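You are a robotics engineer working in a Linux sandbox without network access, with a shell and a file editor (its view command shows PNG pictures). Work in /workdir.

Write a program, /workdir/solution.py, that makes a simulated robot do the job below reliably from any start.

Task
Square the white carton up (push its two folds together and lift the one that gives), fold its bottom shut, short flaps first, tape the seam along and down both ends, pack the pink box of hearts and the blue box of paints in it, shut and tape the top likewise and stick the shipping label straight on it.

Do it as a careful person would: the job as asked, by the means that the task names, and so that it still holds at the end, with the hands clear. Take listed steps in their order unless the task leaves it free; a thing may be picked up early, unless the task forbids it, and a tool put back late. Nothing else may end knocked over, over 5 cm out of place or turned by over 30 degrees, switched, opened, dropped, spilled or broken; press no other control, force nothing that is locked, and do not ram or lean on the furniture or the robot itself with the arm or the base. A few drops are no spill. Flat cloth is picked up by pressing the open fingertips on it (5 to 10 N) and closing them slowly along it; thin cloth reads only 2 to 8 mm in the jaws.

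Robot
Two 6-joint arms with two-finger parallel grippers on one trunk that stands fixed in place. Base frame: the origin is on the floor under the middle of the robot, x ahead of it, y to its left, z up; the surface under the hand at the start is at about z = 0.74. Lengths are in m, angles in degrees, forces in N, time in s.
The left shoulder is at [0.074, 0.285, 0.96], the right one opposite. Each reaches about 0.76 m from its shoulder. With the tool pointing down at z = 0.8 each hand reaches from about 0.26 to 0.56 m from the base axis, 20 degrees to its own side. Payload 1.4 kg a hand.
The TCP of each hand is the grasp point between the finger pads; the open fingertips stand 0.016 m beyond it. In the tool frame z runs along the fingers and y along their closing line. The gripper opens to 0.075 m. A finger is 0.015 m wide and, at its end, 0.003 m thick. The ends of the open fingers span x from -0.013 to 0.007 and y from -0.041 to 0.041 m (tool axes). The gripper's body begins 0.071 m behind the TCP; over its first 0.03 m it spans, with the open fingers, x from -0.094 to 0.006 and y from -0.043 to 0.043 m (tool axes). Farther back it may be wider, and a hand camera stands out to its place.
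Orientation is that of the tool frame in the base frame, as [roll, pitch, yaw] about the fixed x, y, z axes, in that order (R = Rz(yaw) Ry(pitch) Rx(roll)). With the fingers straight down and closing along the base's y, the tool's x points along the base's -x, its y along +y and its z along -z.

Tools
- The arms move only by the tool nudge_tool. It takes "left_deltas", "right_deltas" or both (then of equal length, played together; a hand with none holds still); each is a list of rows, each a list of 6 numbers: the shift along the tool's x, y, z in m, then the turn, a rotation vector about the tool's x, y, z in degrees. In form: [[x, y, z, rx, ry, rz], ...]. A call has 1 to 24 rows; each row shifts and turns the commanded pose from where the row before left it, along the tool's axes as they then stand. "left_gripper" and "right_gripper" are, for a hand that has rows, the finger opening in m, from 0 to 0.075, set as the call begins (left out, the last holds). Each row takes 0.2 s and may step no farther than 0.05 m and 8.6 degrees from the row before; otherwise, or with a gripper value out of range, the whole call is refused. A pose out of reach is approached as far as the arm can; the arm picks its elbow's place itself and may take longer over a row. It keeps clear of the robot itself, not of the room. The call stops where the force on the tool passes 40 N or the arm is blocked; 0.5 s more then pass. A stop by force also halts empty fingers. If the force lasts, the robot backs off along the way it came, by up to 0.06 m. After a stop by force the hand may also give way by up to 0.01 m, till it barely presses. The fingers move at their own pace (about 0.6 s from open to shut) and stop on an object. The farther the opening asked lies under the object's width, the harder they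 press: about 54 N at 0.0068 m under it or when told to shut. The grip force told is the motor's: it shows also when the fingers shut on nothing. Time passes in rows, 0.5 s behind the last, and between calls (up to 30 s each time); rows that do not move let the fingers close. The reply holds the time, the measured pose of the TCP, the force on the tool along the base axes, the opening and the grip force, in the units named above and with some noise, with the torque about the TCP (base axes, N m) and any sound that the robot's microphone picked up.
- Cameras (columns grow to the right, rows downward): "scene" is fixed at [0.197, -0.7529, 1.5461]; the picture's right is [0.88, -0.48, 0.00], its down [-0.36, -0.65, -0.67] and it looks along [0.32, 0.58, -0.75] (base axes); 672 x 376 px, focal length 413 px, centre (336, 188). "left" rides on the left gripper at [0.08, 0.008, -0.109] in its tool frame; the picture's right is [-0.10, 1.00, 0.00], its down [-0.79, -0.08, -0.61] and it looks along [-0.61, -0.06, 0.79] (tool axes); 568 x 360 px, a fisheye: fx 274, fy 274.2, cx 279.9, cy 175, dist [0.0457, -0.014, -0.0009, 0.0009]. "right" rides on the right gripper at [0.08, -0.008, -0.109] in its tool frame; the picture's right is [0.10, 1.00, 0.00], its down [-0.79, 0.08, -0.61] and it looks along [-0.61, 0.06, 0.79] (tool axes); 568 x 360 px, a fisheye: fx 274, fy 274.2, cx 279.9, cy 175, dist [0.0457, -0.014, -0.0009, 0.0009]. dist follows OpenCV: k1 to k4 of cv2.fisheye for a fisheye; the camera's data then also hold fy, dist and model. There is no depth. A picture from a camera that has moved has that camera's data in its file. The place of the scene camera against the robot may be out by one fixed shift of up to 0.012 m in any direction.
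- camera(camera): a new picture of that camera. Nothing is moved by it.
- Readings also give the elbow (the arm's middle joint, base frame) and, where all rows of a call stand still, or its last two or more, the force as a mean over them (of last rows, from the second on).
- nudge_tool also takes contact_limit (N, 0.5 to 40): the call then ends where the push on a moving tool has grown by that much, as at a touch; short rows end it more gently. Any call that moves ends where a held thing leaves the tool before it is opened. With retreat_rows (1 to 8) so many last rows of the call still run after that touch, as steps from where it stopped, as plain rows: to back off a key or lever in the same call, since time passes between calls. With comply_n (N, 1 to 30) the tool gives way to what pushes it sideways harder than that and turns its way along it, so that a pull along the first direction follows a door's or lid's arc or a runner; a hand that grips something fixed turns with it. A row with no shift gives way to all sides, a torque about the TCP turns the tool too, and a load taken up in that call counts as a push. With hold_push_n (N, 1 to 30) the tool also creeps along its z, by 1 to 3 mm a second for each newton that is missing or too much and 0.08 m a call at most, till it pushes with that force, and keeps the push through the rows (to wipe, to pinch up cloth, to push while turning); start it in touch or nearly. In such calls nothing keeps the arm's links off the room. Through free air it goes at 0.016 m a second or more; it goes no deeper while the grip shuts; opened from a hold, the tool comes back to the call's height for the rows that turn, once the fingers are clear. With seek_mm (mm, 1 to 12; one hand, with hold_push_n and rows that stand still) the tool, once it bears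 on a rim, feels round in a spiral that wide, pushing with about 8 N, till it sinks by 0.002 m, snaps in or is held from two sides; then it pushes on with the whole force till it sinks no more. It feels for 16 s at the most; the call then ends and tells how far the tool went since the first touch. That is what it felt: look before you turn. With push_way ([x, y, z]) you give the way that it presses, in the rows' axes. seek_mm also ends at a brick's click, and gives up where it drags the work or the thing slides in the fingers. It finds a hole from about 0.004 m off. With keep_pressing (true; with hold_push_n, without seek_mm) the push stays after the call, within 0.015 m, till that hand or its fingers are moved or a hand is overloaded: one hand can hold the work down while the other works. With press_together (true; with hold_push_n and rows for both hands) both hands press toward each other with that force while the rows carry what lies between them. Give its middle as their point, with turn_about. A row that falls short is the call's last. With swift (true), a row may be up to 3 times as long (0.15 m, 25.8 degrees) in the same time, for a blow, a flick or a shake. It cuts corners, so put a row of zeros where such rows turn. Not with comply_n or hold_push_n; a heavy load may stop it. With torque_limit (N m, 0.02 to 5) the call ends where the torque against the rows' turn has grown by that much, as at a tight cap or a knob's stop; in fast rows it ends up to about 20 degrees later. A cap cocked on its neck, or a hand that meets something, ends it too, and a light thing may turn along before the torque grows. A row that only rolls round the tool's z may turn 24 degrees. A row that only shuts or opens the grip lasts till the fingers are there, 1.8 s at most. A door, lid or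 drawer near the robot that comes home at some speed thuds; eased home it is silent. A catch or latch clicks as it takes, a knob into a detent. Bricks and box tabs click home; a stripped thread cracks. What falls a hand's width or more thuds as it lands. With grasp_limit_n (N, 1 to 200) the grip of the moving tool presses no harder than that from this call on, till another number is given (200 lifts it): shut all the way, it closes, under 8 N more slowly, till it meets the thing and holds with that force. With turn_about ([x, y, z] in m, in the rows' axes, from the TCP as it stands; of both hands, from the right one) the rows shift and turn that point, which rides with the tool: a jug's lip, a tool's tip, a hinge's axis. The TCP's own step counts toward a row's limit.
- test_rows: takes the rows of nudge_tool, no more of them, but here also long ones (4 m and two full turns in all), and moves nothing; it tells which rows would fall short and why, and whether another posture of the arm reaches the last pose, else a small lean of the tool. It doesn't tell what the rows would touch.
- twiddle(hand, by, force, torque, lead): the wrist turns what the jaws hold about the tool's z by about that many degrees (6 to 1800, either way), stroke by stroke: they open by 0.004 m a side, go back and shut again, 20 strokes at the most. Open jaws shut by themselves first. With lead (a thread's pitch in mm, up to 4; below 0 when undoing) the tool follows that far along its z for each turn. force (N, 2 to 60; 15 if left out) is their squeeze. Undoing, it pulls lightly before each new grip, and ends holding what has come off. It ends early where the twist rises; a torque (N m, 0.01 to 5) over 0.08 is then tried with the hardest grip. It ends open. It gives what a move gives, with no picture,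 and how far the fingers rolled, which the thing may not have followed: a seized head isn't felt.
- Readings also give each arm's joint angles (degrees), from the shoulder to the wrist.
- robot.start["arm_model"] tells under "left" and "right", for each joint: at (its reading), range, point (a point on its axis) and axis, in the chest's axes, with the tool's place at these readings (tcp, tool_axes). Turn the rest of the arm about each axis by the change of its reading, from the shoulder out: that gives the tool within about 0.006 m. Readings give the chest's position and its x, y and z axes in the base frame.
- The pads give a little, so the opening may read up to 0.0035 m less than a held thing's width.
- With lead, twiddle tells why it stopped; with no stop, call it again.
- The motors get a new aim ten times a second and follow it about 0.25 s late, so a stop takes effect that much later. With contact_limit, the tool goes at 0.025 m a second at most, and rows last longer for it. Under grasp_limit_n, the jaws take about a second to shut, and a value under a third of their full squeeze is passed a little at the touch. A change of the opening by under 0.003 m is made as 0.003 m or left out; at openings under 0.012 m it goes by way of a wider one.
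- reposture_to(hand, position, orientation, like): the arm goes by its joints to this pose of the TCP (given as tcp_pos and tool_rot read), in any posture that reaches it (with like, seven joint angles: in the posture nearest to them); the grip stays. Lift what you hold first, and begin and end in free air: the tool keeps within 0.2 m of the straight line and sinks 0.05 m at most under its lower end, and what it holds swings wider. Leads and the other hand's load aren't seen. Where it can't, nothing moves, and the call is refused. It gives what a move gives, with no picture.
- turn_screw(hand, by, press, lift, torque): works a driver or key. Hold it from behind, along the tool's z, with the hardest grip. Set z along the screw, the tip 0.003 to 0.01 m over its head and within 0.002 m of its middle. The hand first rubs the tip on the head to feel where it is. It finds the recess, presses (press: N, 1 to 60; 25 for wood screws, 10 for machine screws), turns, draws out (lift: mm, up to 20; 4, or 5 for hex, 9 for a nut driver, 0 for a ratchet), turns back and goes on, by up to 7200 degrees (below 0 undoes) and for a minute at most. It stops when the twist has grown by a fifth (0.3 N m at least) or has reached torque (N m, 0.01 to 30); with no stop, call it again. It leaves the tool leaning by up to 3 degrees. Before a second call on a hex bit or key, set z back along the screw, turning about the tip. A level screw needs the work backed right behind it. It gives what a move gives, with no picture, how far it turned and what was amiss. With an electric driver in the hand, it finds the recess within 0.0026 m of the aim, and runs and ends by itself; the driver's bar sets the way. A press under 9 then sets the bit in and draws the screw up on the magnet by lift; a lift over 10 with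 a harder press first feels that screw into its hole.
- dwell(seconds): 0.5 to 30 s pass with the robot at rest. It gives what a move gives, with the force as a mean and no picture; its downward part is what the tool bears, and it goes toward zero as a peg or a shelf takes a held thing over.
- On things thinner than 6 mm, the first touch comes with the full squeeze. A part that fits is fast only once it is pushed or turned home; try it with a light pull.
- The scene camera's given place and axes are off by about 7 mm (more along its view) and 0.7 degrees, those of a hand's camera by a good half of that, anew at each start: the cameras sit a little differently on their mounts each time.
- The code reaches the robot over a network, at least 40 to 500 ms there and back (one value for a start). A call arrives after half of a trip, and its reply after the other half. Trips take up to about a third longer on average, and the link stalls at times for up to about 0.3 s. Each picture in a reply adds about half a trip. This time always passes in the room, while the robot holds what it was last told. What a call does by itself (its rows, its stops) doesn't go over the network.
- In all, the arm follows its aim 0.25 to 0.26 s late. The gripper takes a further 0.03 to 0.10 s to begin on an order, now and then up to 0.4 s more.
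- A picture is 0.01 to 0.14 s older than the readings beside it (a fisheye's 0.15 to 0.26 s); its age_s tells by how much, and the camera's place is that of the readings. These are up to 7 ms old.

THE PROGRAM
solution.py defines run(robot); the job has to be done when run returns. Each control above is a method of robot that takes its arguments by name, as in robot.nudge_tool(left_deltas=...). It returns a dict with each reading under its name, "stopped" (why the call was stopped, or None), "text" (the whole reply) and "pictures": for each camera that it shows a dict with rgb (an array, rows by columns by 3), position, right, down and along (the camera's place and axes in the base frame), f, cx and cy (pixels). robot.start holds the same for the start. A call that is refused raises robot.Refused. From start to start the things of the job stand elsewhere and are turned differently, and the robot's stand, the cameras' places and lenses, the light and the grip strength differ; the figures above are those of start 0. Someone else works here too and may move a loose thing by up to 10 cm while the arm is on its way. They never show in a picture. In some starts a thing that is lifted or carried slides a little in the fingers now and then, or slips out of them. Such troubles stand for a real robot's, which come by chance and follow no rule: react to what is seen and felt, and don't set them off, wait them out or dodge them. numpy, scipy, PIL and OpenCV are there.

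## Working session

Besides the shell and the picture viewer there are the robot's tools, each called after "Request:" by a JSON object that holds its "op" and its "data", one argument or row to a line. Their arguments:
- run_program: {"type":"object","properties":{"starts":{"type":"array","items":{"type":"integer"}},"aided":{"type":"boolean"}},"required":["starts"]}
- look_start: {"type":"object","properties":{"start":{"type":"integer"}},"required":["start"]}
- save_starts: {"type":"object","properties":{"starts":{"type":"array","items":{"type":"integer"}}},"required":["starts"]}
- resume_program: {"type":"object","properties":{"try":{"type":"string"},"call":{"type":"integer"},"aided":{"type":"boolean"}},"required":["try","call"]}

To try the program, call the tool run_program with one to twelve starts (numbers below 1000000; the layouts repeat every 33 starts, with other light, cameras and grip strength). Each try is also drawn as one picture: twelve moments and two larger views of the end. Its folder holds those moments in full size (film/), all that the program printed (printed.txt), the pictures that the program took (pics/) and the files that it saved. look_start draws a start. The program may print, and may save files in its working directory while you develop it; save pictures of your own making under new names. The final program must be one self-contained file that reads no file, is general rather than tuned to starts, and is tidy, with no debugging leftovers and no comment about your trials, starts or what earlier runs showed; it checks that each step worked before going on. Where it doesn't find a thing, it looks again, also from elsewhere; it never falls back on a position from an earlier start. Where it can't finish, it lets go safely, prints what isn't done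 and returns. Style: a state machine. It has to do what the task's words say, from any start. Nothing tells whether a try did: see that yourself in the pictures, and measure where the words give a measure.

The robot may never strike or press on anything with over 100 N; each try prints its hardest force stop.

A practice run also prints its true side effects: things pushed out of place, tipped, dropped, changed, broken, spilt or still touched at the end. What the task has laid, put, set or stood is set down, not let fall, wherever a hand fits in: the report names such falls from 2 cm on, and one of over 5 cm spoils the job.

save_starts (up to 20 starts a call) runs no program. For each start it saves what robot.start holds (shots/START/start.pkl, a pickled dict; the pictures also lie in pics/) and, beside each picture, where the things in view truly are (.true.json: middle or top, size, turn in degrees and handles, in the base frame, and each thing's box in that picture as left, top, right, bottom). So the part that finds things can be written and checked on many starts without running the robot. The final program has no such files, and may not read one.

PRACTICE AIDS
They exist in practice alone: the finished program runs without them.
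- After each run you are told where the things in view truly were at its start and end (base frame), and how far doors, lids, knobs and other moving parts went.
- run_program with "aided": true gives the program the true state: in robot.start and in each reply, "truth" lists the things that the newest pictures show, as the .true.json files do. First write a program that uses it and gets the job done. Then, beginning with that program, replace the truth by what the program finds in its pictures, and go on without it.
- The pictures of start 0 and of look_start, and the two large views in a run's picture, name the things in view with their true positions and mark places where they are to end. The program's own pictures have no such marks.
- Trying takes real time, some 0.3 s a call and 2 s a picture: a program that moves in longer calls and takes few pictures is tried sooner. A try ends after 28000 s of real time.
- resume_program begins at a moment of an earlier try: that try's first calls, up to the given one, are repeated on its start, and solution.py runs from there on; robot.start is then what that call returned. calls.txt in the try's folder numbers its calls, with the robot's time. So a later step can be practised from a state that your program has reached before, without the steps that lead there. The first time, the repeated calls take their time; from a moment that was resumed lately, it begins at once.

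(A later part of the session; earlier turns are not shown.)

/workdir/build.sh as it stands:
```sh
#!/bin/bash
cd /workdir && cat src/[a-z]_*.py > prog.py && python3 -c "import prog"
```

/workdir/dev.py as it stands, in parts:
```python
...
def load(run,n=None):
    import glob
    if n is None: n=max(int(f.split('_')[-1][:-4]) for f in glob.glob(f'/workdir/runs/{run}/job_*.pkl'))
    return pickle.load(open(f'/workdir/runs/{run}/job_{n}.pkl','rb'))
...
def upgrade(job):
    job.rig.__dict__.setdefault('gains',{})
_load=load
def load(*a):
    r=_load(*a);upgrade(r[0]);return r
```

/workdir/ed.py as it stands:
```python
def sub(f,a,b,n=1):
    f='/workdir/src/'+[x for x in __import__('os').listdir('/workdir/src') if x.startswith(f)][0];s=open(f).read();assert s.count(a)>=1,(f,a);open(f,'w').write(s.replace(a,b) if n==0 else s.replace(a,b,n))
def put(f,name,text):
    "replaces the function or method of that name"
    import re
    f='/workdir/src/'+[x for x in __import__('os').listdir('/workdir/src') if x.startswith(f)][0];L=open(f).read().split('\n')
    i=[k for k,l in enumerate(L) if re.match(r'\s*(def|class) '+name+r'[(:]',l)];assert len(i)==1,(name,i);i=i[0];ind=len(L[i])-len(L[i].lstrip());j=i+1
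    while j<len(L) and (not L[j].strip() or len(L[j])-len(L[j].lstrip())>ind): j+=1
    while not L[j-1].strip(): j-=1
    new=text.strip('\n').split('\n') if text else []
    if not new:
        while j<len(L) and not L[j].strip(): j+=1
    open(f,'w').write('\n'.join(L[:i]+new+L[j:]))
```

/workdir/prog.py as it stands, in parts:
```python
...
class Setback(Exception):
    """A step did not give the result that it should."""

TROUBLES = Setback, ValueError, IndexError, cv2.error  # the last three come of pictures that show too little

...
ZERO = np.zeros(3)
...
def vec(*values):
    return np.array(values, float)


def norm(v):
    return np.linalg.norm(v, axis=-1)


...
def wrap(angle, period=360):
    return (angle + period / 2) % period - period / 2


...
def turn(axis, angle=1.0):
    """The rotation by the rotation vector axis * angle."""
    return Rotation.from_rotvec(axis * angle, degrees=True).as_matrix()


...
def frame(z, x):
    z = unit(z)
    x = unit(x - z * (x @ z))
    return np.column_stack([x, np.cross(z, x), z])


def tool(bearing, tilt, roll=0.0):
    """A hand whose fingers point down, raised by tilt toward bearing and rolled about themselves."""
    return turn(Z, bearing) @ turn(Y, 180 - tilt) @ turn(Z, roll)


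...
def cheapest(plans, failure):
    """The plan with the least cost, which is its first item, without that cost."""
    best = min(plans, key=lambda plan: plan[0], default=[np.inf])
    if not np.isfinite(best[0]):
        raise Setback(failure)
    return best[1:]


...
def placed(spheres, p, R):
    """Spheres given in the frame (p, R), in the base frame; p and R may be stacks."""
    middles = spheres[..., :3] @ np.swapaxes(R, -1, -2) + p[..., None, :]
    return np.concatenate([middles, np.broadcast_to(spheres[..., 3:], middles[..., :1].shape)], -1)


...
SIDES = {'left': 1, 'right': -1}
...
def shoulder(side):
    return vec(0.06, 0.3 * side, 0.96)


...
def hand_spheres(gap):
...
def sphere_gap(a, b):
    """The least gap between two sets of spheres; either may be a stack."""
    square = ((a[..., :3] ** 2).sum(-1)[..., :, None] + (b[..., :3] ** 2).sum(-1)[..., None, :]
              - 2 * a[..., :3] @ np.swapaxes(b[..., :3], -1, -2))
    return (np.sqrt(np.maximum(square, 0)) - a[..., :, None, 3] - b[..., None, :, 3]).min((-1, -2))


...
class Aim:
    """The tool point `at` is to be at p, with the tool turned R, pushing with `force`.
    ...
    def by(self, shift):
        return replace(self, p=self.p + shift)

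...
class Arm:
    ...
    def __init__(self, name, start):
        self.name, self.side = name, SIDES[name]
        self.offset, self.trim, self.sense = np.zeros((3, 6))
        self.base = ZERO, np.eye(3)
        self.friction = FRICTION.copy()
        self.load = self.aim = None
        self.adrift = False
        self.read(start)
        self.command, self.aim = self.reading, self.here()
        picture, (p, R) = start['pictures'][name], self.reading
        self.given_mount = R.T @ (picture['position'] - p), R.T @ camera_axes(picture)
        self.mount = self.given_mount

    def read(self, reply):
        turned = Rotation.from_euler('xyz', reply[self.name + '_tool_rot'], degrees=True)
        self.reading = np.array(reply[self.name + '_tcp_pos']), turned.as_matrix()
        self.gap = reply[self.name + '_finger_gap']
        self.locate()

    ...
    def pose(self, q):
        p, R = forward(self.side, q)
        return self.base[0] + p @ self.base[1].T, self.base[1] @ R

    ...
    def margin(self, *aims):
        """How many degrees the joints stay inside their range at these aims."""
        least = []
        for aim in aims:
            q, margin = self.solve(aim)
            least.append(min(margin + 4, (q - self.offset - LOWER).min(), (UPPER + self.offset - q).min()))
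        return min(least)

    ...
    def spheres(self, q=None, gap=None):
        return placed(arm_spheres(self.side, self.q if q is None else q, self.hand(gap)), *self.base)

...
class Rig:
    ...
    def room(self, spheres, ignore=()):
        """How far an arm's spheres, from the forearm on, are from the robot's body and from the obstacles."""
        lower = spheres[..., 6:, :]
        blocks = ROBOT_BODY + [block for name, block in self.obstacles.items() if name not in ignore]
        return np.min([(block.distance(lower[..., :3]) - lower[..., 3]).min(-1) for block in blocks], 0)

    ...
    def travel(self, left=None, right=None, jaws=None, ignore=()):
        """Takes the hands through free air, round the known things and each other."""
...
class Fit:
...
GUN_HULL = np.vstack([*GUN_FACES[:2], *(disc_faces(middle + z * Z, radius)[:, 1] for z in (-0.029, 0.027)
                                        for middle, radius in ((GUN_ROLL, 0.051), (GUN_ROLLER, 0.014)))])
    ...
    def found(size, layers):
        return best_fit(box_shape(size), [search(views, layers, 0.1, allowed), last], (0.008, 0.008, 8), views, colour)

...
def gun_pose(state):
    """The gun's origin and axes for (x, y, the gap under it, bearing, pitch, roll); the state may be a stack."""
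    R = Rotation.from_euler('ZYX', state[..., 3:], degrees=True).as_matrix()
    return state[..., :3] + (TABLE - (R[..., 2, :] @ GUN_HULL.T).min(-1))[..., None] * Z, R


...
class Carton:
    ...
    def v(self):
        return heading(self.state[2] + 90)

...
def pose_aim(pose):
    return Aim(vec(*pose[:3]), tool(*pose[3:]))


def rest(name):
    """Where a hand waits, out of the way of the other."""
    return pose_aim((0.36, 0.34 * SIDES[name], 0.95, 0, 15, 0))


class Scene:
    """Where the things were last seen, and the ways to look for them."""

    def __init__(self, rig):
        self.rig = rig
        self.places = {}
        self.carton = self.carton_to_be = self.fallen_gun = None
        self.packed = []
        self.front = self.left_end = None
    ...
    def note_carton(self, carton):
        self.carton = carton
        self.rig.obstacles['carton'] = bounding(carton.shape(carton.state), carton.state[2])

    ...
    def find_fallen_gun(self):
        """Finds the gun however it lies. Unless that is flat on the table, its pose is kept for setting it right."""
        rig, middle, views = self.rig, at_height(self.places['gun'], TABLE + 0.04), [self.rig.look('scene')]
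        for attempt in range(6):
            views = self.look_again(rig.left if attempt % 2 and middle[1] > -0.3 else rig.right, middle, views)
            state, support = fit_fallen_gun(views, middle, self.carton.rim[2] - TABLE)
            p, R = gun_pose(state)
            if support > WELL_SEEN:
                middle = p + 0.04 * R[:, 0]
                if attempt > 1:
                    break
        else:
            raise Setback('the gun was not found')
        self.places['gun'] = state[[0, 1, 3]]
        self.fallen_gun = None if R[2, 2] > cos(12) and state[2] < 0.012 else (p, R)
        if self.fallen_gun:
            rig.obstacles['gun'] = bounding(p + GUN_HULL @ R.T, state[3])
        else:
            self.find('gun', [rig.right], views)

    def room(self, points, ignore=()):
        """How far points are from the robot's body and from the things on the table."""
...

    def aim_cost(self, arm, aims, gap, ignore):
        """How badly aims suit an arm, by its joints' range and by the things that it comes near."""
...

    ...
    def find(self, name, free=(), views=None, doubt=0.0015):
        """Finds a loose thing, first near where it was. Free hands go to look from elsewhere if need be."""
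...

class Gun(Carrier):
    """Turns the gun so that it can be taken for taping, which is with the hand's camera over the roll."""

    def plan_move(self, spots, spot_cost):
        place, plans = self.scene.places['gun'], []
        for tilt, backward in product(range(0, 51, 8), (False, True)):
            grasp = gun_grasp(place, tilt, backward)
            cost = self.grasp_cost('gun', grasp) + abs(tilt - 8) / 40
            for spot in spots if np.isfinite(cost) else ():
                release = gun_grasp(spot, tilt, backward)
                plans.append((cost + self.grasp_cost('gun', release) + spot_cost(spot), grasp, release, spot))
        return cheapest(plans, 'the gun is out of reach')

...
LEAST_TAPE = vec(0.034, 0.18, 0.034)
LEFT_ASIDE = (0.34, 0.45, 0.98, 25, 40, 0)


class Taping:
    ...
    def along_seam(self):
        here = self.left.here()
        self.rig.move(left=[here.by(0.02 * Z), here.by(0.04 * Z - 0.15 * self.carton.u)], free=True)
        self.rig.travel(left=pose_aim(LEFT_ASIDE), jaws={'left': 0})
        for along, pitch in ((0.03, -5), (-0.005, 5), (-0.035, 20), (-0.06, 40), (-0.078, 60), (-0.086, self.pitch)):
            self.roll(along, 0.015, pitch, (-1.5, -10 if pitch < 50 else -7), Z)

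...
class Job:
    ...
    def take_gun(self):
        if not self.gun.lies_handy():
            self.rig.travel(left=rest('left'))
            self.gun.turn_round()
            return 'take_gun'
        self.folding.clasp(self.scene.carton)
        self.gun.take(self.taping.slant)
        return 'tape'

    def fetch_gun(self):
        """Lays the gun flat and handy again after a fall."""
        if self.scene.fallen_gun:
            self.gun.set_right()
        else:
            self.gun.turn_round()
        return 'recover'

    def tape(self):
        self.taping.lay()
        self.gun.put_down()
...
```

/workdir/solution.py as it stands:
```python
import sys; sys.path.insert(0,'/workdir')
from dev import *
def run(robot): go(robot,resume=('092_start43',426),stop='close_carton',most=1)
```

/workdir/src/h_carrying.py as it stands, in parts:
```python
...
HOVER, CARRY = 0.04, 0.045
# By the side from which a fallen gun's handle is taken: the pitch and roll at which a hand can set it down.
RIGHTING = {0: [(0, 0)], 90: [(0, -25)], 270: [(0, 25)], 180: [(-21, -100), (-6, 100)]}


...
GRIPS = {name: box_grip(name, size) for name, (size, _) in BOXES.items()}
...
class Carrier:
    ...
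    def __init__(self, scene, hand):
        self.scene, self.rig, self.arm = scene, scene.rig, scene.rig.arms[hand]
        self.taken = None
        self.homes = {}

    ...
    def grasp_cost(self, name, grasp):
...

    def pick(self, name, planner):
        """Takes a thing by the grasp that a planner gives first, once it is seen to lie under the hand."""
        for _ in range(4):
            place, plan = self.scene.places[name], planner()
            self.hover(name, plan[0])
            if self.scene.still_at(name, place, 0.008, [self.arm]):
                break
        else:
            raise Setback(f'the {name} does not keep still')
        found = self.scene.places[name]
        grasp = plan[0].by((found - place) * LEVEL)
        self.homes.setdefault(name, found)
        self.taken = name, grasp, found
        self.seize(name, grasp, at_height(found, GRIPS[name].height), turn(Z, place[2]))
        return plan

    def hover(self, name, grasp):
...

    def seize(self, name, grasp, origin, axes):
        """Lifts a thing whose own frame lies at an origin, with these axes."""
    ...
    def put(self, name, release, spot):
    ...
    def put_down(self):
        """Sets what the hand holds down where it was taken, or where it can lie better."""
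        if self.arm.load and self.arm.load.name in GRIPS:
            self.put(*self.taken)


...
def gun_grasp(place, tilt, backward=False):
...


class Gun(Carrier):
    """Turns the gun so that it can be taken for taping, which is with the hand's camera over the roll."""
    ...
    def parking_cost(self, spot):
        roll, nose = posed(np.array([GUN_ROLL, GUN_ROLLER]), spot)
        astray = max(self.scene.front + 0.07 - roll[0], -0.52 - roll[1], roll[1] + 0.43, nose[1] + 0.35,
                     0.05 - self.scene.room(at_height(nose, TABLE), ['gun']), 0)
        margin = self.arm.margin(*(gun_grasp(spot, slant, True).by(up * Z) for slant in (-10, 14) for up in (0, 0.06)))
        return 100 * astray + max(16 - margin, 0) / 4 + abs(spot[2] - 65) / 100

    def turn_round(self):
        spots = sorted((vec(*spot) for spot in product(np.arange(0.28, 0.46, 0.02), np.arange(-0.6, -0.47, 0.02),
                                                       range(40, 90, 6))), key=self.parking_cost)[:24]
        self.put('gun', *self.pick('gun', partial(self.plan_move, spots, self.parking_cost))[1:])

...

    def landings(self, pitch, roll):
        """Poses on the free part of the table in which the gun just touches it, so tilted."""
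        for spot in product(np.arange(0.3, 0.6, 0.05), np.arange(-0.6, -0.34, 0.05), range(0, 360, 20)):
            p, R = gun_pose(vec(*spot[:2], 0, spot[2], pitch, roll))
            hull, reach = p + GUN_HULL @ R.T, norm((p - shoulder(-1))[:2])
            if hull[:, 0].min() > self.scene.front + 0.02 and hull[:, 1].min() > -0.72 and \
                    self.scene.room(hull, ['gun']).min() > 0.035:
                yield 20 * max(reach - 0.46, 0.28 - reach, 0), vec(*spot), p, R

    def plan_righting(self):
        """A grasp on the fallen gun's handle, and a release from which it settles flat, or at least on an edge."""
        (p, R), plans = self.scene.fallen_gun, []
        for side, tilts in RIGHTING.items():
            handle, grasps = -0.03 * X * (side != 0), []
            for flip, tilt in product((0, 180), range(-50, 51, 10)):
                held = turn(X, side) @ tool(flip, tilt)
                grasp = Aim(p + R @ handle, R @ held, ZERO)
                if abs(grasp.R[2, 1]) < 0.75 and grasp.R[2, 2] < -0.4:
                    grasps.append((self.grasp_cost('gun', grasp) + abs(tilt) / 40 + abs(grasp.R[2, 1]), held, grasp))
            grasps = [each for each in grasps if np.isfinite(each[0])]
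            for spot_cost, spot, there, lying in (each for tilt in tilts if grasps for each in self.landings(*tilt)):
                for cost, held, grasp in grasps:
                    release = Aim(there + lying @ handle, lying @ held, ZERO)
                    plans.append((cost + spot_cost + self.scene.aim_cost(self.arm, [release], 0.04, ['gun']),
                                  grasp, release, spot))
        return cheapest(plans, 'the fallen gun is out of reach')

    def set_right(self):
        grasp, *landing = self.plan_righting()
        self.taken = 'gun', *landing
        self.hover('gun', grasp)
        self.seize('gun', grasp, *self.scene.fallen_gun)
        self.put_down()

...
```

```bash
cd /workdir && cat > e3.py <<'EOF'
from ed import *
sub('a','''TROUBLES =''','''class OutOfReach(Setback):
    """No plan for a step was found."""


TROUBLES =''')
sub('a',"        raise Setback(failure)","        raise OutOfReach(failure)")
sub('b',"self.load = self.aim = None","self.load = self.aim = self.way_back = None")
sub('h',"        self.taken = None\n","")
sub('h',"self.taken = name, grasp, found","self.arm.way_back = name, grasp, found")
sub('h',"self.put(*self.taken)","self.put(*self.arm.way_back)")
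put('h','landings','');put('h','plan_righting','');put('h','set_right','')
s=open('src/h_carrying.py').read()
s+='''

class Retrieval:
    """Brings a gun that has fallen a step nearer to lying flat at its parking place, with the hand that can."""

    def __init__(self, scene):
        self.scene, self.rig = scene, scene.rig
        self.guns = {name: Gun(scene, name) for name in SIDES}
        self.p, self.R = scene.fallen_gun or gun_pose(np.insert(scene.places['gun'], [2, 3, 3], 0))

    def grasps(self, gun, side):
        """Grasps on the handle from one of its sides, with the tool's turn in the gun's frame."""
        for flip, tilt in product((0, 180), range(-50, 51, 10)):
            held = turn(X, side) @ tool(flip, tilt)
            grasp = Aim(self.p + self.R @ HANDLE, self.R @ held, ZERO)
            if abs(grasp.R[2, 1]) < 0.75 and grasp.R[2, 2] < -0.4:
                cost = gun.grasp_cost('gun', grasp) + abs(tilt) / 40 + abs(grasp.R[2, 1])
                if np.isfinite(cost):
                    yield cost, held, grasp

    def landings(self, arm, pitch, roll):
        """Poses on the free part of the table in which the gun just touches it, so tilted."""
        states = vec(*product(np.arange(0.24, 0.6, 0.04), np.arange(-0.6, 0.3, 0.04), [0], range(5, 360, 20), [pitch], [roll]))
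        p, R = gun_pose(states)
        hull, reach = p[:, None] + GUN_HULL @ np.swapaxes(R, 1, 2), norm((p - shoulder(arm.side))[:, :2])
        middle = p + R @ GRIPS['gun'].load.centre
        free = (hull[..., 0].min(1) > self.scene.front - 0.05) & (middle[:, 0] > self.scene.front + 0.07) & \\
               (hull[..., 1].min(1) > -0.72) & (self.scene.room(hull, ['gun']).min(1) > 0.03) & (reach < 0.62)
        costs = (20 * np.maximum(0.26 - reach, 0) + 6 * norm(p[:, :2] - PARKING[:2]) + 2 * (abs(roll) > 45)
                 + np.abs(wrap(states[:, 3] - PARKING[2])) / 120 + 8 * np.maximum(self.scene.front + 0.02 - hull[..., 0].min(1), 0))
        return zip(costs[free], states[free][:, [0, 1, 3]], p[free], R[free])

    def handing_cost(self, spot):
        """How badly the right hand can take the gun from a spot where it lies flat."""
        return min(self.guns['right'].grasp_cost('gun', gun_grasp(spot, tilt, backward))
                   for tilt, backward in product((0, 16, 32, 48), (False, True)))

    def plan(self):
        options, plans = [], [(np.inf,)]
        for gun, (side, tilts) in product(self.guns.values(), RIGHTING.items()):
            grasps = list(self.grasps(gun, side))
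            for spot_cost, *landing in (each for tilt in tilts if grasps for each in self.landings(gun.arm, *tilt)):
                options += [(spot_cost + cost, gun, held, grasp, *landing) for cost, held, grasp in grasps]
        for least, gun, held, grasp, spot, p, R in sorted(options, key=lambda option: option[0]):
            if least > plans[-1][0]:
                break
            release = Aim(p + R @ HANDLE, R @ held, ZERO)
            cost = least + self.scene.aim_cost(gun.arm, [release], 0.04, ['gun'])
            if cost < plans[-1][0] and gun.arm is self.rig.left and R[2, 2] > 0.5:
                cost += self.handing_cost(spot)
            if cost < plans[-1][0]:
                plans.append((cost, gun, grasp, release, spot))
        return cheapest(plans, 'the fallen gun is out of reach')

    def carry_out(self):
        gun, grasp, *landing = self.plan()
        other = self.rig.other(gun.arm)
        self.rig.travel(**{other.name: aside(other.name)})
        self.scene.fallen_gun, gun.arm.way_back = (self.p, self.R), ('gun', *landing)
        gun.hover('gun', grasp)
        gun.seize('gun', grasp, self.p, self.R)
        gun.put_down()
'''
open('src/h_carrying.py','w').write(s)
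sub('h',"RIGHTING = {","HANDLE, PARKING = -0.02 * X, vec(0.36, -0.54, 65)\nRIGHTING = {")
sub('h',"""# By the side from which a fallen gun's handle is taken: the pitch and roll at which a hand can set it down.
HANDLE, PARKING = -0.02 * X, vec(0.36, -0.54, 65)
""","""HANDLE = -0.02 * X  # where a fallen gun is taken
PARKING = vec(0.36, -0.54, 65)  # about where the gun lies handy for taping
# By the side from which a fallen gun's handle is taken: the pitch and roll at which a hand can set it down.
""")
sub('h',"abs(spot[2] - 65) / 100","abs(spot[2] - PARKING[2]) / 100")
sub('g',"""class Scene:""",'''def aside(name):
    """Where a hand waits while the other reaches over to its side."""
    return pose_aim((0.34, 0.45 * SIDES[name], 0.98, 25 * SIDES[name], 40, 0))


class Scene:''')
sub('j',"LEFT_ASIDE = (0.34, 0.45, 0.98, 25, 40, 0)\n","")
sub('j',"pose_aim(LEFT_ASIDE)","aside('left')",0)
sub('z',"pose_aim(LEFT_ASIDE)","aside('left')",0)
sub('g',"self.find('gun', [rig.right], views)","self.find('gun', [rig.right, rig.left][:1 + (p[1] > -0.3)], views)")
put('z','fetch_gun','''
    def fetch_gun(self):
        """Lays the gun flat and handy again after a fall."""
        if not self.scene.fallen_gun:
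            with suppress(OutOfReach):
                self.gun.turn_round()
                return 'recover'
        Retrieval(self.scene).carry_out()
        return 'recover'
''')
sub('h',"        self.put('gun', *self.pick('gun', partial(self.plan_move, spots, self.parking_cost))[1:])","        self.rig.travel(left=aside('left'))\n        self.put('gun', *self.pick('gun', partial(self.plan_move, spots, self.parking_cost))[1:])")
sub('z',"            self.rig.travel(left=rest('left'))\n            self.gun.turn_round()","            self.gun.turn_round()")
EOF
python3 e3.py && ./build.sh && cat > t36.py <<'EOF'
from dev import *
import time,sys
j,s,T=load('092_start46');sc=j.scene;print(s,sc.front,sc.carton.state.round(2),sc.fallen_gun and sc.fallen_gun[0],{k:v.round(2) for k,v in sc.places.items()})
def show(tag):
    t=time.time()
    try: g,gr,r,spot=Retrieval(sc).plan();print(tag,g.arm.name,gr.R[:,2].round(2),r.R[:,2].round(2),r.p.round(2),spot,round(g.arm.margin(gr)),round(g.arm.margin(r)),'%.1f %.1f'%(g.grasp_cost('gun',gr),sc.aim_cost(g.arm,[r],0.04,['gun'])),'%.1fs'%(time.time()-t))
    except Setback as e: print(tag,e,'%.1fs'%(time.time()-t))
show('real')
sc.note_carton(replace(sc.carton,state=np.r_[0.445,-0.07,-88,90,90,90,90,90]))
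for st in ([0.45,-0.5,0,87,-21,-90],[0.4,-0.45,0,20,-6,90],[0.4,-0.45,0,200,0,180],[0.4,-0.5,0,90,47,-90],[0.45,-0.1,0.174,90,0,0],[0.45,-0.1,0.174,90,0,180],[0.35,0.15,0,10,-6,90],[0.45,0.2,0,-90,0,0],[0.45,0.2,0,170,0,0],[0.4,0.15,0,60,0,180],[0.6,-0.1,0,90,0,0],[0.6,-0.3,0,0,-21,-90],[0.58,-0.4,0,120,0,180]):
    sc.fallen_gun=gun_pose(vec(*st));show(st)
EOF
python3 t36.py
```

```text
None 0.29200000000000015 [  0.44  -0.15 -82.91  90.17  90.    89.12  84.57  87.62] [ 0.547 -0.006  0.799] {'sheet': array([  0.43,  -0.08, -89.77]), 'gun': array([  0.55,  -0.01, 128.26]), 'label': array([ 0.62,  0.05, 14.58]), 'pink box': array([ 0.49,  0.33, 90.24]), 'blue box': array([  0.37,   0.33, 144.09])}
real the fallen gun is out of reach 0.0s
[0.45, -0.5, 0, 87, -21, -90] right [ 0.    0.02 -1.  ] [-0.21 -0.89 -0.4 ] [ 0.46 -0.57  0.8 ] [  0.44  -0.56 145.  ] 34 21 0.0 0.0 0.3s
[0.4, -0.45, 0, 20, -6, 90] right [ 0.1   0.04 -0.99] [ 0.82 -0.38 -0.42] [ 0.39 -0.62  0.78] [ 0.4 -0.6 65. ] 57 16 0.0 0.0 0.2s
[0.4, -0.45, 0, 200, 0, 180] right [ 0.72  0.26 -0.64] [-0.44 -0.82 -0.38] [ 0.4  -0.62  0.78] [  0.4  -0.6 105. ] 41 15 0.0 0.0 1.0s
[0.4, -0.5, 0, 90, 47, -90] right [-0.   -0.73 -0.68] [ 0.74  0.52 -0.42] [ 0.39 -0.5   0.8 ] [  0.4   -0.52 305.  ] 11 25 0.1 0.0 0.4s
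[0.45, -0.1, 0.174, 90, 0, 0] right [ 0.    0.34 -0.94] [ 0.14  0.31 -0.94] [ 0.35 -0.58  0.77] [ 0.36 -0.56 65.  ] 17 31 0.1 0.0 0.3s
[0.45, -0.1, 0.174, 90, 0, 180] right [ 0.    0.17 -0.98] [ 0.98  0.11 -0.15] [ 0.36 -0.54  0.76] [ 0.36 -0.52 85.  ] 14 13 0.7 5.4 2.4s
[0.35, 0.15, 0, 10, -6, 90] right [ 0.27  0.05 -0.96] [ 0.88 -0.22 -0.42] [ 0.39 -0.58  0.78] [ 0.4  -0.56 65.  ] 18 14 0.0 0.0 0.3s
[0.45, 0.2, 0, -90, 0, 0] right [-0.    0.77 -0.64] [-0.32 -0.69 -0.64] [ 0.35 -0.58  0.77] [ 0.36 -0.56 65.  ] 10 37 0.4 0.0 0.3s
[0.45, 0.2, 0, 170, 0, 0] left [ 0. -0. -1.] [ 0.  0. -1.] [0.5  0.16 0.77] [  0.48   0.16 185.  ] 35 19 0.0 0.0 0.2s
[0.4, 0.15, 0, 60, 0, 180] left [-0.17 -0.3  -0.94] [ 0.34 -0.9  -0.27] [0.54 0.16 0.78] [  0.52   0.16 185.  ] 45 12 0.0 0.0 1.5s
[0.6, -0.1, 0, 90, 0, 0] right [ 0.    0.64 -0.77] [ 0.27  0.58 -0.77] [ 0.35 -0.54  0.77] [ 0.36 -0.52 65.  ] 4 22 0.9 0.0 0.2s
[0.6, -0.3, 0, 0, -21, -90] right [ 0.36  0.   -0.93] [ 0.74  0.52 -0.42] [ 0.39 -0.5   0.8 ] [  0.4   -0.52 305.  ] 33 25 0.0 0.0 0.2s
[0.58, -0.4, 0, 120, 0, 180] right [ 0.38 -0.66 -0.64] [-0.44 -0.82 -0.38] [ 0.4  -0.62  0.78] [  0.4  -0.6 105. ] 48 15 0.0 0.0 0.4s
```

```bash
cd /workdir && cat > t37.py <<'EOF'
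from dev import *
j,s,T=load('092_start46');sc=j.scene
p,R=sc.fallen_gun;print(p,Rotation.from_matrix(R).as_euler('ZYX',degrees=True),T['red tape gun'])
for a in j.rig.arms.values():
  for side in (90,270):
    for flip in (0,180):
        o=[]
        for tilt in range(-50,51,10):
            g=Aim(p+R@HANDLE,R@turn(X,side)@tool(flip,tilt),ZERO)
            if g.R[2,2]<-.4:o.append('%d:%.0f'%(tilt,a.margin(g,g.by(.06*Z))))
        print(a.name,side,flip,o,g.R[2,1].round(2))
EOF
python3 t37.py; ls runs/092_start46/film
```

```text
[ 0.547 -0.006  0.799] [128.259 -27.595 -97.259] {'name': 'red tape gun', 'centre': [0.526, 0.031, 0.789], 'size': [0.307, 0.125, 0.058], 'yaw': 119.0, 'tilt': 90, 'foot_top_z': [0.676, 0.903], 'handles': [[0.572, -0.05, 0.772]]}
left 90 0 ['-50:-38', '-40:-39', '-30:-41', '-20:-43', '-10:-46', '0:-61', '10:-79', '20:-95', '30:-109'] -0.11
left 90 180 ['-30:-134', '-20:-122', '-10:-110', '0:-95', '10:-79', '20:-62', '30:-43', '40:-24', '50:-4'] 0.11
left 270 0 [] 0.11
left 270 180 [] -0.11
right 90 0 ['-50:-7', '-40:-6', '-30:-6', '-20:-7', '-10:-10', '0:-13', '10:-18', '20:-25', '30:-34'] -0.11
right 90 180 ['-30:-46', '-20:-37', '-10:-29', '0:-23', '10:-18', '20:-13', '30:-10', '40:-7', '50:-6'] 0.11
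right 270 0 [] 0.11
right 270 180 [] -0.11
00_0s.png
01_51s.png
02_94s.png
03_126s.png
04_177s.png
05_246s.png
06_333s.png
07_415s.png
08_474s.png
09_537s.png
10_647s.png
11_693s.png
```

View /workdir/runs/092_start46/film.png

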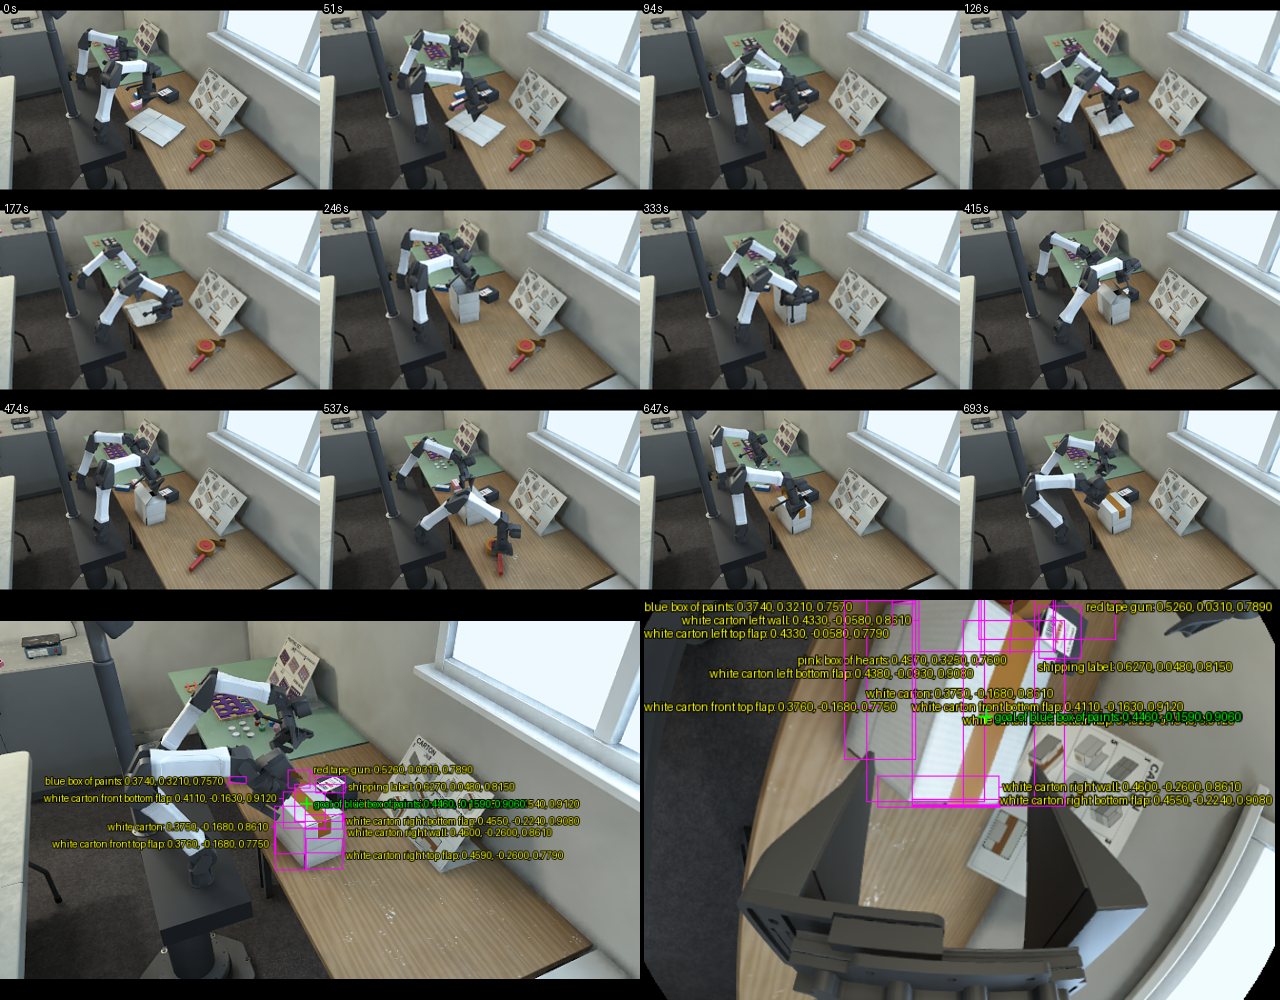

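```bash
cd /workdir && cat > t38.py <<'EOF'
from dev import *
S_=GRIPS['gun'].load.spheres[5:]
for side in (0,90,270,180):
  for hx in (0,-0.02,-0.05):
    for flip in (0,180):
        print(side,hx,flip,[int(1e3*sphere_gap(placed(hand_spheres(0.06),hx*X,turn(X,side)@tool(flip,t)),S_)) for t in range(-50,61,10)])
EOF
python3 t38.py
```

```text
0 0 0 [-46, -33, -23, -16, -8, -1, 4, 8, 11, 13, 12, 11]
0 0 180 [12, 14, 15, 17, 19, 20, 19, 16, 10, -13, -34, -29]
0 -0.02 0 [-28, -27, -19, -7, 3, 12, 21, 27, 31, 32, 32, 31]
0 -0.02 180 [32, 34, 35, 37, 39, 40, 39, 27, 5, -16, -33, -29]
0 -0.05 0 [-43, -33, -14, 4, 21, 34, 46, 54, 60, 62, 62, 61]
0 -0.05 180 [62, 63, 65, 67, 68, 67, 47, 27, 4, -19, -41, -35]
90 0 0 [-24, -15, -3, 8, 14, 19, 24, 27, 26, 25, 25, 24]
90 0 180 [25, 25, 26, 27, 29, 30, 32, 19, -5, -31, -45, -24]
90 -0.02 0 [-31, -20, -8, 7, 24, 32, 39, 44, 43, 42, 42, 41]
90 -0.02 180 [42, 42, 43, 45, 46, 48, 44, 25, 4, -18, -30, -40]
90 -0.05 0 [-24, -15, 0, 17, 35, 52, 63, 70, 71, 70, 69, 68]
90 -0.05 180 [69, 70, 71, 72, 74, 72, 49, 26, 2, -21, -43, -37]
270 0 0 [-55, -57, -49, -33, -21, -10, 4, 12, 17, 22, 25, 27]
270 0 180 [30, 31, 33, 34, 23, 6, -6, -19, -26, -28, -29, -47]
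270 -0.02 0 [-56, -62, -44, -25, -16, -4, 10, 26, 34, 39, 42, 44]
270 -0.02 180 [46, 47, 49, 48, 31, 10, -10, -26, -42, -45, -36, -31]
270 -0.05 0 [-63, -51, -31, -19, -7, 10, 28, 47, 60, 67, 70, 71]
270 -0.05 180 [72, 74, 75, 64, 43, 21, 0, -25, -50, -32, -40, -38]
180 0 0 [-46, -33, -23, -16, -8, -1, 4, 8, 11, 13, 12, 11]
180 0 180 [12, 14, 15, 17, 19, 20, 19, 16, 10, -13, -34, -29]
180 -0.02 0 [-28, -27, -19, -7, 3, 12, 21, 27, 31, 32, 32, 31]
180 -0.02 180 [32, 34, 35, 37, 39, 40, 39, 27, 5, -16, -33, -29]
180 -0.05 0 [-43, -33, -14, 4, 21, 34, 46, 54, 60, 62, 62, 61]
180 -0.05 180 [62, 63, 65, 67, 68, 67, 47, 27, 4, -19, -41, -35]
```

```bash
cd /workdir && cat > e3.py <<'EOF'
from ed import *
put('h','grasps','''
    def grasps(self, gun, side):
        """Grasps on the handle from one of its sides, each with how it lies in the gun's frame once the jaws have shut."""
        for along, flip, tilt in product((-0.005, -0.03), (0, 180), range(-60, 61, 12)):
            held = Aim(along * X, turn(X, side) @ tool(flip, tilt), ZERO)
            leant = [(abs(lean) / 10, carried(held, self.p, self.R @ turn(X, lean))) for lean in (0, -10, 10, -20, 20)]
            leant = [(cost + abs(grasp.R[2, 1]) + gun.grasp_cost('gun', grasp), grasp) for cost, grasp in leant
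                     if abs(grasp.R[2, 1]) < 0.75 and grasp.R[2, 2] < -0.4 and clash_with_gun(held) < 2]
            with suppress(OutOfReach):
                grasp, cost = cheapest([(cost, grasp, cost) for cost, grasp in leant], '')
                yield cost + abs(tilt) / 40 + clash_with_gun(held), held, grasp
''')
sub('h','''            with suppress(OutOfReach):
                grasp, cost = cheapest([(cost, grasp, cost) for cost, grasp in leant], '')
                yield cost + abs(tilt) / 40 + clash_with_gun(held), held, grasp
''','''            cost, grasp = min(leant, key=lambda pair: pair[0], default=(np.inf, None))
            if np.isfinite(cost):
                yield cost + abs(tilt) / 40 + clash_with_gun(held), held, grasp
''')
sub('h',"release = Aim(p + R @ HANDLE, R @ held, ZERO)","release = carried(held, p, R)")
sub('h',"plans.append((cost, gun, grasp, release, spot))","plans.append((cost, gun, held, grasp, release, spot))")
sub('h',"gun, grasp, *landing = self.plan()","gun, held, grasp, *landing = self.plan()")
sub('h',"gun.seize('gun', grasp, self.p, self.R)","gun.seize('gun', grasp, self.p, grasp.R @ held.R.T)")
sub('h',"HANDLE = -0.02 * X  # where a fallen gun is taken\n","")
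sub('h','''class Gun(Carrier):''','''def carried(aim, p, R):
    """An aim in a thing's own frame, when the thing has this pose."""
    return replace(aim, p=p + R @ aim.p, R=R @ aim.R)


def clash_with_gun(held):
    """The cost of a hand's nearness to the roll and the nose, for a grasp in the gun's frame."""
    return 200 * max(-0.002 - sphere_gap(placed(hand_spheres(0.06), held.p, held.R), GRIPS['gun'].load.spheres[5:]), 0)


class Gun(Carrier):''')
sub('h',"for tilt, backward in product(range(0, 51, 8), (False, True)):","for tilt, backward in GUN_GRASPS:")
sub('h',"""
                   for tilt, backward in product((0, 16, 32, 48), (False, True)))""","""
                   for tilt, backward in GUN_GRASPS[::2])""")
sub('h',"PARKING = vec","GUN_GRASPS = [(tilt, backward) for backward in (False, True) for tilt in range(0, 33 if backward else 49, 8)]\nPARKING = vec")
EOF
python3 e3.py && ./build.sh && sed -i 's/g,gr,r,spot=/g,h,gr,r,spot=/' t36.py && python3 t36.py
```

```text
None 0.29200000000000015 [  0.44  -0.15 -82.91  90.17  90.    89.12  84.57  87.62] [ 0.547 -0.006  0.799] {'sheet': array([  0.43,  -0.08, -89.77]), 'gun': array([  0.55,  -0.01, 128.26]), 'label': array([ 0.62,  0.05, 14.58]), 'pink box': array([ 0.49,  0.33, 90.24]), 'blue box': array([  0.37,   0.33, 144.09])}
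real right [ 0.07  0.37 -0.92] [-0.34 -0.85 -0.41] [ 0.44 -0.56  0.8 ] [  0.44  -0.56 145.  ] 11 15 3.5 0.1 0.4s
[0.45, -0.5, 0, 87, -21, -90] right [ 0.01  0.16 -0.99] [-0.34 -0.85 -0.41] [ 0.44 -0.56  0.8 ] [  0.44  -0.56 145.  ] 27 15 0.0 0.1 0.5s
[0.4, -0.45, 0, 20, -6, 90] right [ 0.1   0.04 -0.99] [ 0.82 -0.38 -0.42] [ 0.35 -0.63  0.78] [ 0.36 -0.6  65.  ] 58 13 0.0 0.0 0.4s
[0.4, -0.45, 0, 200, 0, 180] right [ 0.38  0.14 -0.91] [-0.25 -0.92 -0.29] [ 0.44 -0.56  0.79] [  0.44  -0.56 145.  ] 57 14 0.0 0.3 2.7s
[0.4, -0.5, 0, 90, 47, -90] right [-0.   -0.73 -0.68] [ 0.74  0.52 -0.42] [ 0.4  -0.52  0.8 ] [  0.4   -0.52 305.  ] 14 25 0.0 0.0 0.9s
[0.45, -0.1, 0.174, 90, 0, 0] right [ 0.    0.41 -0.91] [ 0.17  0.37 -0.91] [ 0.36 -0.56  0.77] [ 0.36 -0.56 65.  ] 16 30 0.0 0.0 0.7s
[0.45, -0.1, 0.174, 90, 0, 180] right [ 0.17  0.   -0.98] [ 0.97  0.19 -0.16] [ 0.36 -0.52  0.79] [  0.36  -0.52 285.  ] 20 17 1.2 0.0 5.0s
[0.35, 0.15, 0, 10, -6, 90] right [ 0.3   0.05 -0.95] [ 0.89 -0.19 -0.41] [ 0.39 -0.59  0.78] [ 0.4  -0.56 65.  ] 24 14 0.0 0.0 0.7s
[0.45, 0.2, 0, -90, 0, 0] right [ 0.14  0.59 -0.8 ] [-0.25 -0.53 -0.81] [ 0.36 -0.56  0.77] [ 0.36 -0.56 65.  ] 7 39 0.9 0.0 0.7s
[0.45, 0.2, 0, 170, 0, 0] right [ 0.63  0.17 -0.76] [-0.25 -0.53 -0.81] [ 0.36 -0.56  0.77] [ 0.36 -0.56 65.  ] 13 39 0.2 0.0 0.6s
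[0.4, 0.15, 0, 60, 0, 180] right [ 0.2   0.35 -0.91] [ 0.93  0.34 -0.12] [ 0.44 -0.56  0.77] [ 0.44 -0.56 85.  ] 20 13 0.0 4.6 3.4s
[0.6, -0.1, 0, 90, 0, 0] right [ 0.17 -0.   -0.98] [-0. -0. -1.] [ 0.35 -0.59  0.77] [ 0.36 -0.56 65.  ] 15 44 0.2 0.0 0.5s
[0.6, -0.3, 0, 0, -21, -90] right [ 0.36  0.   -0.93] [ 0.74  0.52 -0.42] [ 0.4  -0.52  0.8 ] [  0.4   -0.52 305.  ] 25 25 0.0 0.0 0.5s
[0.58, -0.4, 0, 120, 0, 180] right [ 0.2  -0.35 -0.91] [-0.25 -0.92 -0.29] [ 0.44 -0.56  0.79] [  0.44  -0.56 145.  ] 24 14 0.0 0.3 1.1s
```

```bash
cd /workdir && python3 - <<'EOF'
s=open('dev.py').read()
s=s.replace("""    job.rig.__dict__.setdefault('gains',{})
""","""    job.rig.__dict__.setdefault('gains',{})
    for c in (job.boxes,job.gun): c.arm.__dict__.setdefault('way_back',getattr(c,'taken',None))
""")
open('dev.py','w').write(s)
EOF
ls runs/092_start46/*.pkl | sed 's/.*job_//' | sort -n | tail -4 | tr '\n' ' '; grep "==" runs/092_start46/log.txt | tail -3; ./rs 092_start46 350 "state='fetch_gun',stop='check_tape',most=2"
```

```text
292.pkl 335.pkl 350.pkl 358.pkl == #350 673s fetch_gun
== #350 673s recover
== #358 693s fetch_gun
```

Request:
{"op": "resume_program", "data": {
  "try": "092_start46",
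  "call": 350,
  "aided": true
}}

```text
start 46: the program ran to its end; ended at 834 s after 55 calls; force stops 0; side effects: ro carton is still touched; picture: runs/099_start46/film.png
truly, at the start (base frame, m): white carton middle [0.408, -0.134, 0.742], turned -65.0 degrees; pink box of hearts middle [0.412, 0.054, 0.76], turned 103.0 degrees; white carton inside top [0.368, -0.152, 0.813], turned -65.0 degrees; blue box of paints middle [0.484, 0.177, 0.757], turned 99.0 degrees; shipping label middle [0.627, 0.048, 0.815], turned -75.0 degrees; white carton left bottom flap middle [0.321, -0.141, 0.748], turned to 0.0 degrees (shut 90.0, open 0.0); white carton front bottom flap middle [0.33, -0.17, 0.742], turned to 0.0 degrees (shut 90.0, open 0.0); white carton left wall middle [0.395, -0.106, 0.748], turned to 2.0 degrees (shut 90.0, open 0.0); white carton back bottom flap middle [0.388, -0.297, 0.751], turned to 0.0 degrees (shut 90.0, open 0.0); white carton back wall middle [0.467, -0.261, 0.751], turned to 178.0 degrees (shut 90.0, open 0.0); white carton left top flap middle [0.47, -0.072, 0.748], turned to 0.0 degrees (shut 90.0, open 0.0); white carton front top flap middle [0.486, -0.097, 0.742], turned to 0.0 degrees (shut 90.0, open 0.0); white carton back top flap middle [0.545, -0.224, 0.751], turned to 0.0 degrees (shut 90.0, open 0.0); label feeder middle [0.659, 0.056, 0.777], turned -75.0 degrees
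truly, at the end (base frame, m): white carton middle [0.169, -0.481, 0.791], turned -113.0 degrees; pink box of hearts middle [0.497, 0.325, 0.76], turned 0.0 degrees; white carton inside top [0.194, -0.514, 0.865], turned -113.0 degrees; blue box of paints middle [0.374, 0.321, 0.757], turned 54.0 degrees; shipping label middle [0.627, 0.048, 0.815], turned -75.0 degrees; label feeder middle [0.659, 0.056, 0.777], turned -75.0 degrees; white carton left wall middle [0.26, -0.425, 0.857], turned to 89.8 degrees (shut 90.0, open 0.0); red tape gun middle [0.441, -0.416, 0.789], turned 155.0 degrees; white carton left top flap middle [0.308, -0.425, 0.79], turned to 0.0 degrees (shut 90.0, open 0.0); white carton back wall middle [0.272, -0.548, 0.865], turned to 90.2 degrees (shut 90.0, open 0.0); white carton back bottom flap middle [0.216, -0.532, 0.889], turned to 89.1 degrees (shut 90.0, open 0.0); white carton front bottom flap middle [0.165, -0.497, 0.851], turned to 89.8 degrees (shut 90.0, open 0.0); white carton back top flap middle [0.323, -0.549, 0.796], turned to -1.1 degrees (shut 90.0, open 0.0); white carton front top flap middle [0.22, -0.481, 0.722], turned to 1.1 degrees (shut 90.0, open 0.0); white carton right bottom flap middle [0.168, -0.573, 0.848], turned to 89.6 degrees (shut 90.0, open 0.0)
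truly, parts that move: white carton left bottom flap turns from 90 (shut) to 0 (open) degrees: 0 at the start, 0 to 112.6 on the way, 89.7 at the end; white carton front bottom flap turns from 90 (shut) to 0 (open) degrees: 0 at the start, -3.2 to 90.3 on the way, 89.8 at the end; white carton left wall turns from 90 (shut) to 0 (open) degrees: 2 at the start, 2 to 135 on the way, 89.8 at the end; white carton back bottom flap turns from 90 (shut) to 0 (open) degrees: 0 at the start, -1.5 to 90.3 on the way, 89.1 at the end; white carton back wall turns from 90 (shut) to 0 (open) degrees: 178 at the start, 45 to 178 on the way, 90.2 at the end; white carton left top flap turns from 90 (shut) to 0 (open) degrees: 0 at the start, -0.9 to 2.2 on the way, 0 at the end; white carton front top flap turns from 90 (shut) to 0 (open) degrees: 0 at the start, -3.5 to 2.7 on the way, 1.1 at the end; white carton back top flap turns from 90 (shut) to 0 (open) degrees: 0 at the start, -1.4 to 5.4 on the way, -1.1 at the end
fetch_gun: the gun is not in the jaws
recover: the gun was not found
```

```bash
cd /workdir && ./lg 350 520 099_start46 | cut -c1-200 | grep -v "tumble\|fit " | sed 's/BW=90 Bb=90 Fb=90 Lb=90//' | head -44
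```

```text
== #350 0s fetch_gun
#352 carry_out:1894 l e[-1 -2 0] 0d F[1 0 -1] R3 g75  Rb=90 |375 -168 861 y-83 t90
#353 hover:1675 r e[-4 0 -6] 1d F[0 -1 1] R5 g60  Rb=90 Ft=2 |360 -175 861 y-77 t90
#354 go:1653 r e[4 2 8] 2d F[-1 0 -1] R5 g60  Rb=90 Ft=2 |360 -175 861 y-77 t90
#355 go:1653 r e[-2 -1 2] 0d F[-1 0 -1] R4 g60  Rb=90 Ft=2 |360 -175 861 y-77 t90
#356 go:1653 r e[-1 -1 -3] 1d F[-1 0 0] R8 g60  Rb=90 Ft=2 |360 -175 861 y-77 t90
#357 seize:1682 r e[-2 0 0] 1d F[0 0 -1] R4 g49  Rb=90 Ft=2 |360 -175 861 y-77 t90
!! SETBACK Setback the gun is not in the jaws [('fetch_gun',2681),('carry_out',1897),('seize',1685)]
== #357 691s recover
#358 draw_back:579 l e[0 -1 0] 0d F[0 0 0] R1 g75 r e[0 0 1] 0d F[0 0 0] R5 g49  Rb=90 Ft=2 |360 -175 861 y-77 t90
#359 step_clear:595 r e[-9 -3 -17] 3d F[0 -1 3] R8 g46  Rb=90 Ft=2 |360 -175 861 y-77 t90
#360 step_clear:595 r e[3 -2 -2] 1d F[0 0 1] R2 g46  Rb=90 Ft=2 |360 -175 861 y-77 t90
#361 step_clear:595 r e[-3 -2 -9] 1d F[1 0 2] R2 g46  Rb=90 Ft=2 |360 -175 861 y-77 t90
#362 step_clear:595 r e[0 0 -10] 0d F[0 0 2] R3 g46  Rb=90 Ft=2 |360 -175 861 y-77 t90
#363 703s recover:2780 r e[18 11 1] 5d F[-4 -3 2] R6 g46  Rb=90 |172 -454 821 y-92 t71
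#364 706s recover:2780 l e[-1 -4 -2] 1d F[0 1 1] R3 g75  Rb=90 |172 -455 821 y-92 t71
#367 look_again:1511 r e[-3 0 -4] 1d F[2 1 0] R2 g75  |169 -478 793 y-113 t60
#370 look_again:1511 l e[-1 0 1] 0d F[0 0 0] R5 g75  |169 -479 793 y-113 t60
#373 look_again:1511 r e[-2 -2 0] 1d F[0 0 -1] R2 g75 BW=90 Bb=90 Fb=90 Rb=90 |169 -479 793 y-113 t60
#376 look_again:1511 l e[-1 2 -2] 1d F[0 0 0] R3 g75  Rb=90 |169 -479 793 y-113 t60
#378 look_again:1511 r e[1 2 -1] 0d F[0 0 0] R2 g75  Rb=90 |169 -479 793 y-113 t60
#380 look_again:1511 l e[-1 1 2] 0d F[0 0 -1] R7 g75  Rb=90 |169 -479 793 y-113 t59
!! SETBACK Setback the gun was not found [('recover',2781),('take_stock',1444),('find_fallen_gun',1469)]
== #381 753s recover
#382 draw_back:579 l e[0 1 0] 0d F[0 0 0] R2 g75 r e[0 1 0] 0d F[0 0 0] R1 g75  Rb=90 |169 -479 793 y-113 t59
#384 764s recover:2780 l e[-1 4 -2] 1d F[0 -1 0] R2 g75 r e[-4 0 -3] 1d F[0 0 1] R3 g75  Rb=90 |169 -479 792 y-113 t59
#386 look_again:1511 r e[-1 1 -1] 1d F[0 0 0] R3 g75  |169 -480 792 y-113 t59
#388 look_again:1511 l e[-2 0 1] 0d F[0 0 -1] R2 g75 
#390 look_again:1511 r e[-1 0 -1] 0d F[0 -1 0] R2 g75  |169 -480 792 y-113 t59
#393 look_again:1511 l e[-1 2 2] 0d F[1 -1 0] R5 g75  |169 -480 792 y-113 t59
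#396 look_again:1511 r e[-1 0 -3] 1d F[1 0 0] R3 g75 BW=90 Bb=89 Fb=90 Lb=90 |169 -480 792 y-113 t59
#398 look_again:1511 l e[0 1 -4] 1d F[0 -1 0] R2 g75 BW=90 Bb=89 Fb=90 Lb=90 |169 -480 792 y-113 t59
#400 look_again:1511 r e[1 0 -3] 0d F[-1 0 2] R2 g75 BW=90 Bb=89 Fb=90 Lb=90 |169 -480 792 y-113 t59
#402 look_again:1511 l e[0 0 -1] 0d F[0 0 1] R6 g75 BW=90 Bb=89 Fb=90 Lb=90 |169 -480 791 y-113 t59
#404 look_again:1511 r e[-1 1 -4] 0d F[0 0 0] R2 g75 BW=90 Bb=89 Fb=90 Rb=90 |169 -481 791 y-113 t59
!! SETBACK Setback the carton is not as expected [('recover',2781),('take_stock',1452),('measure',1570)]
```

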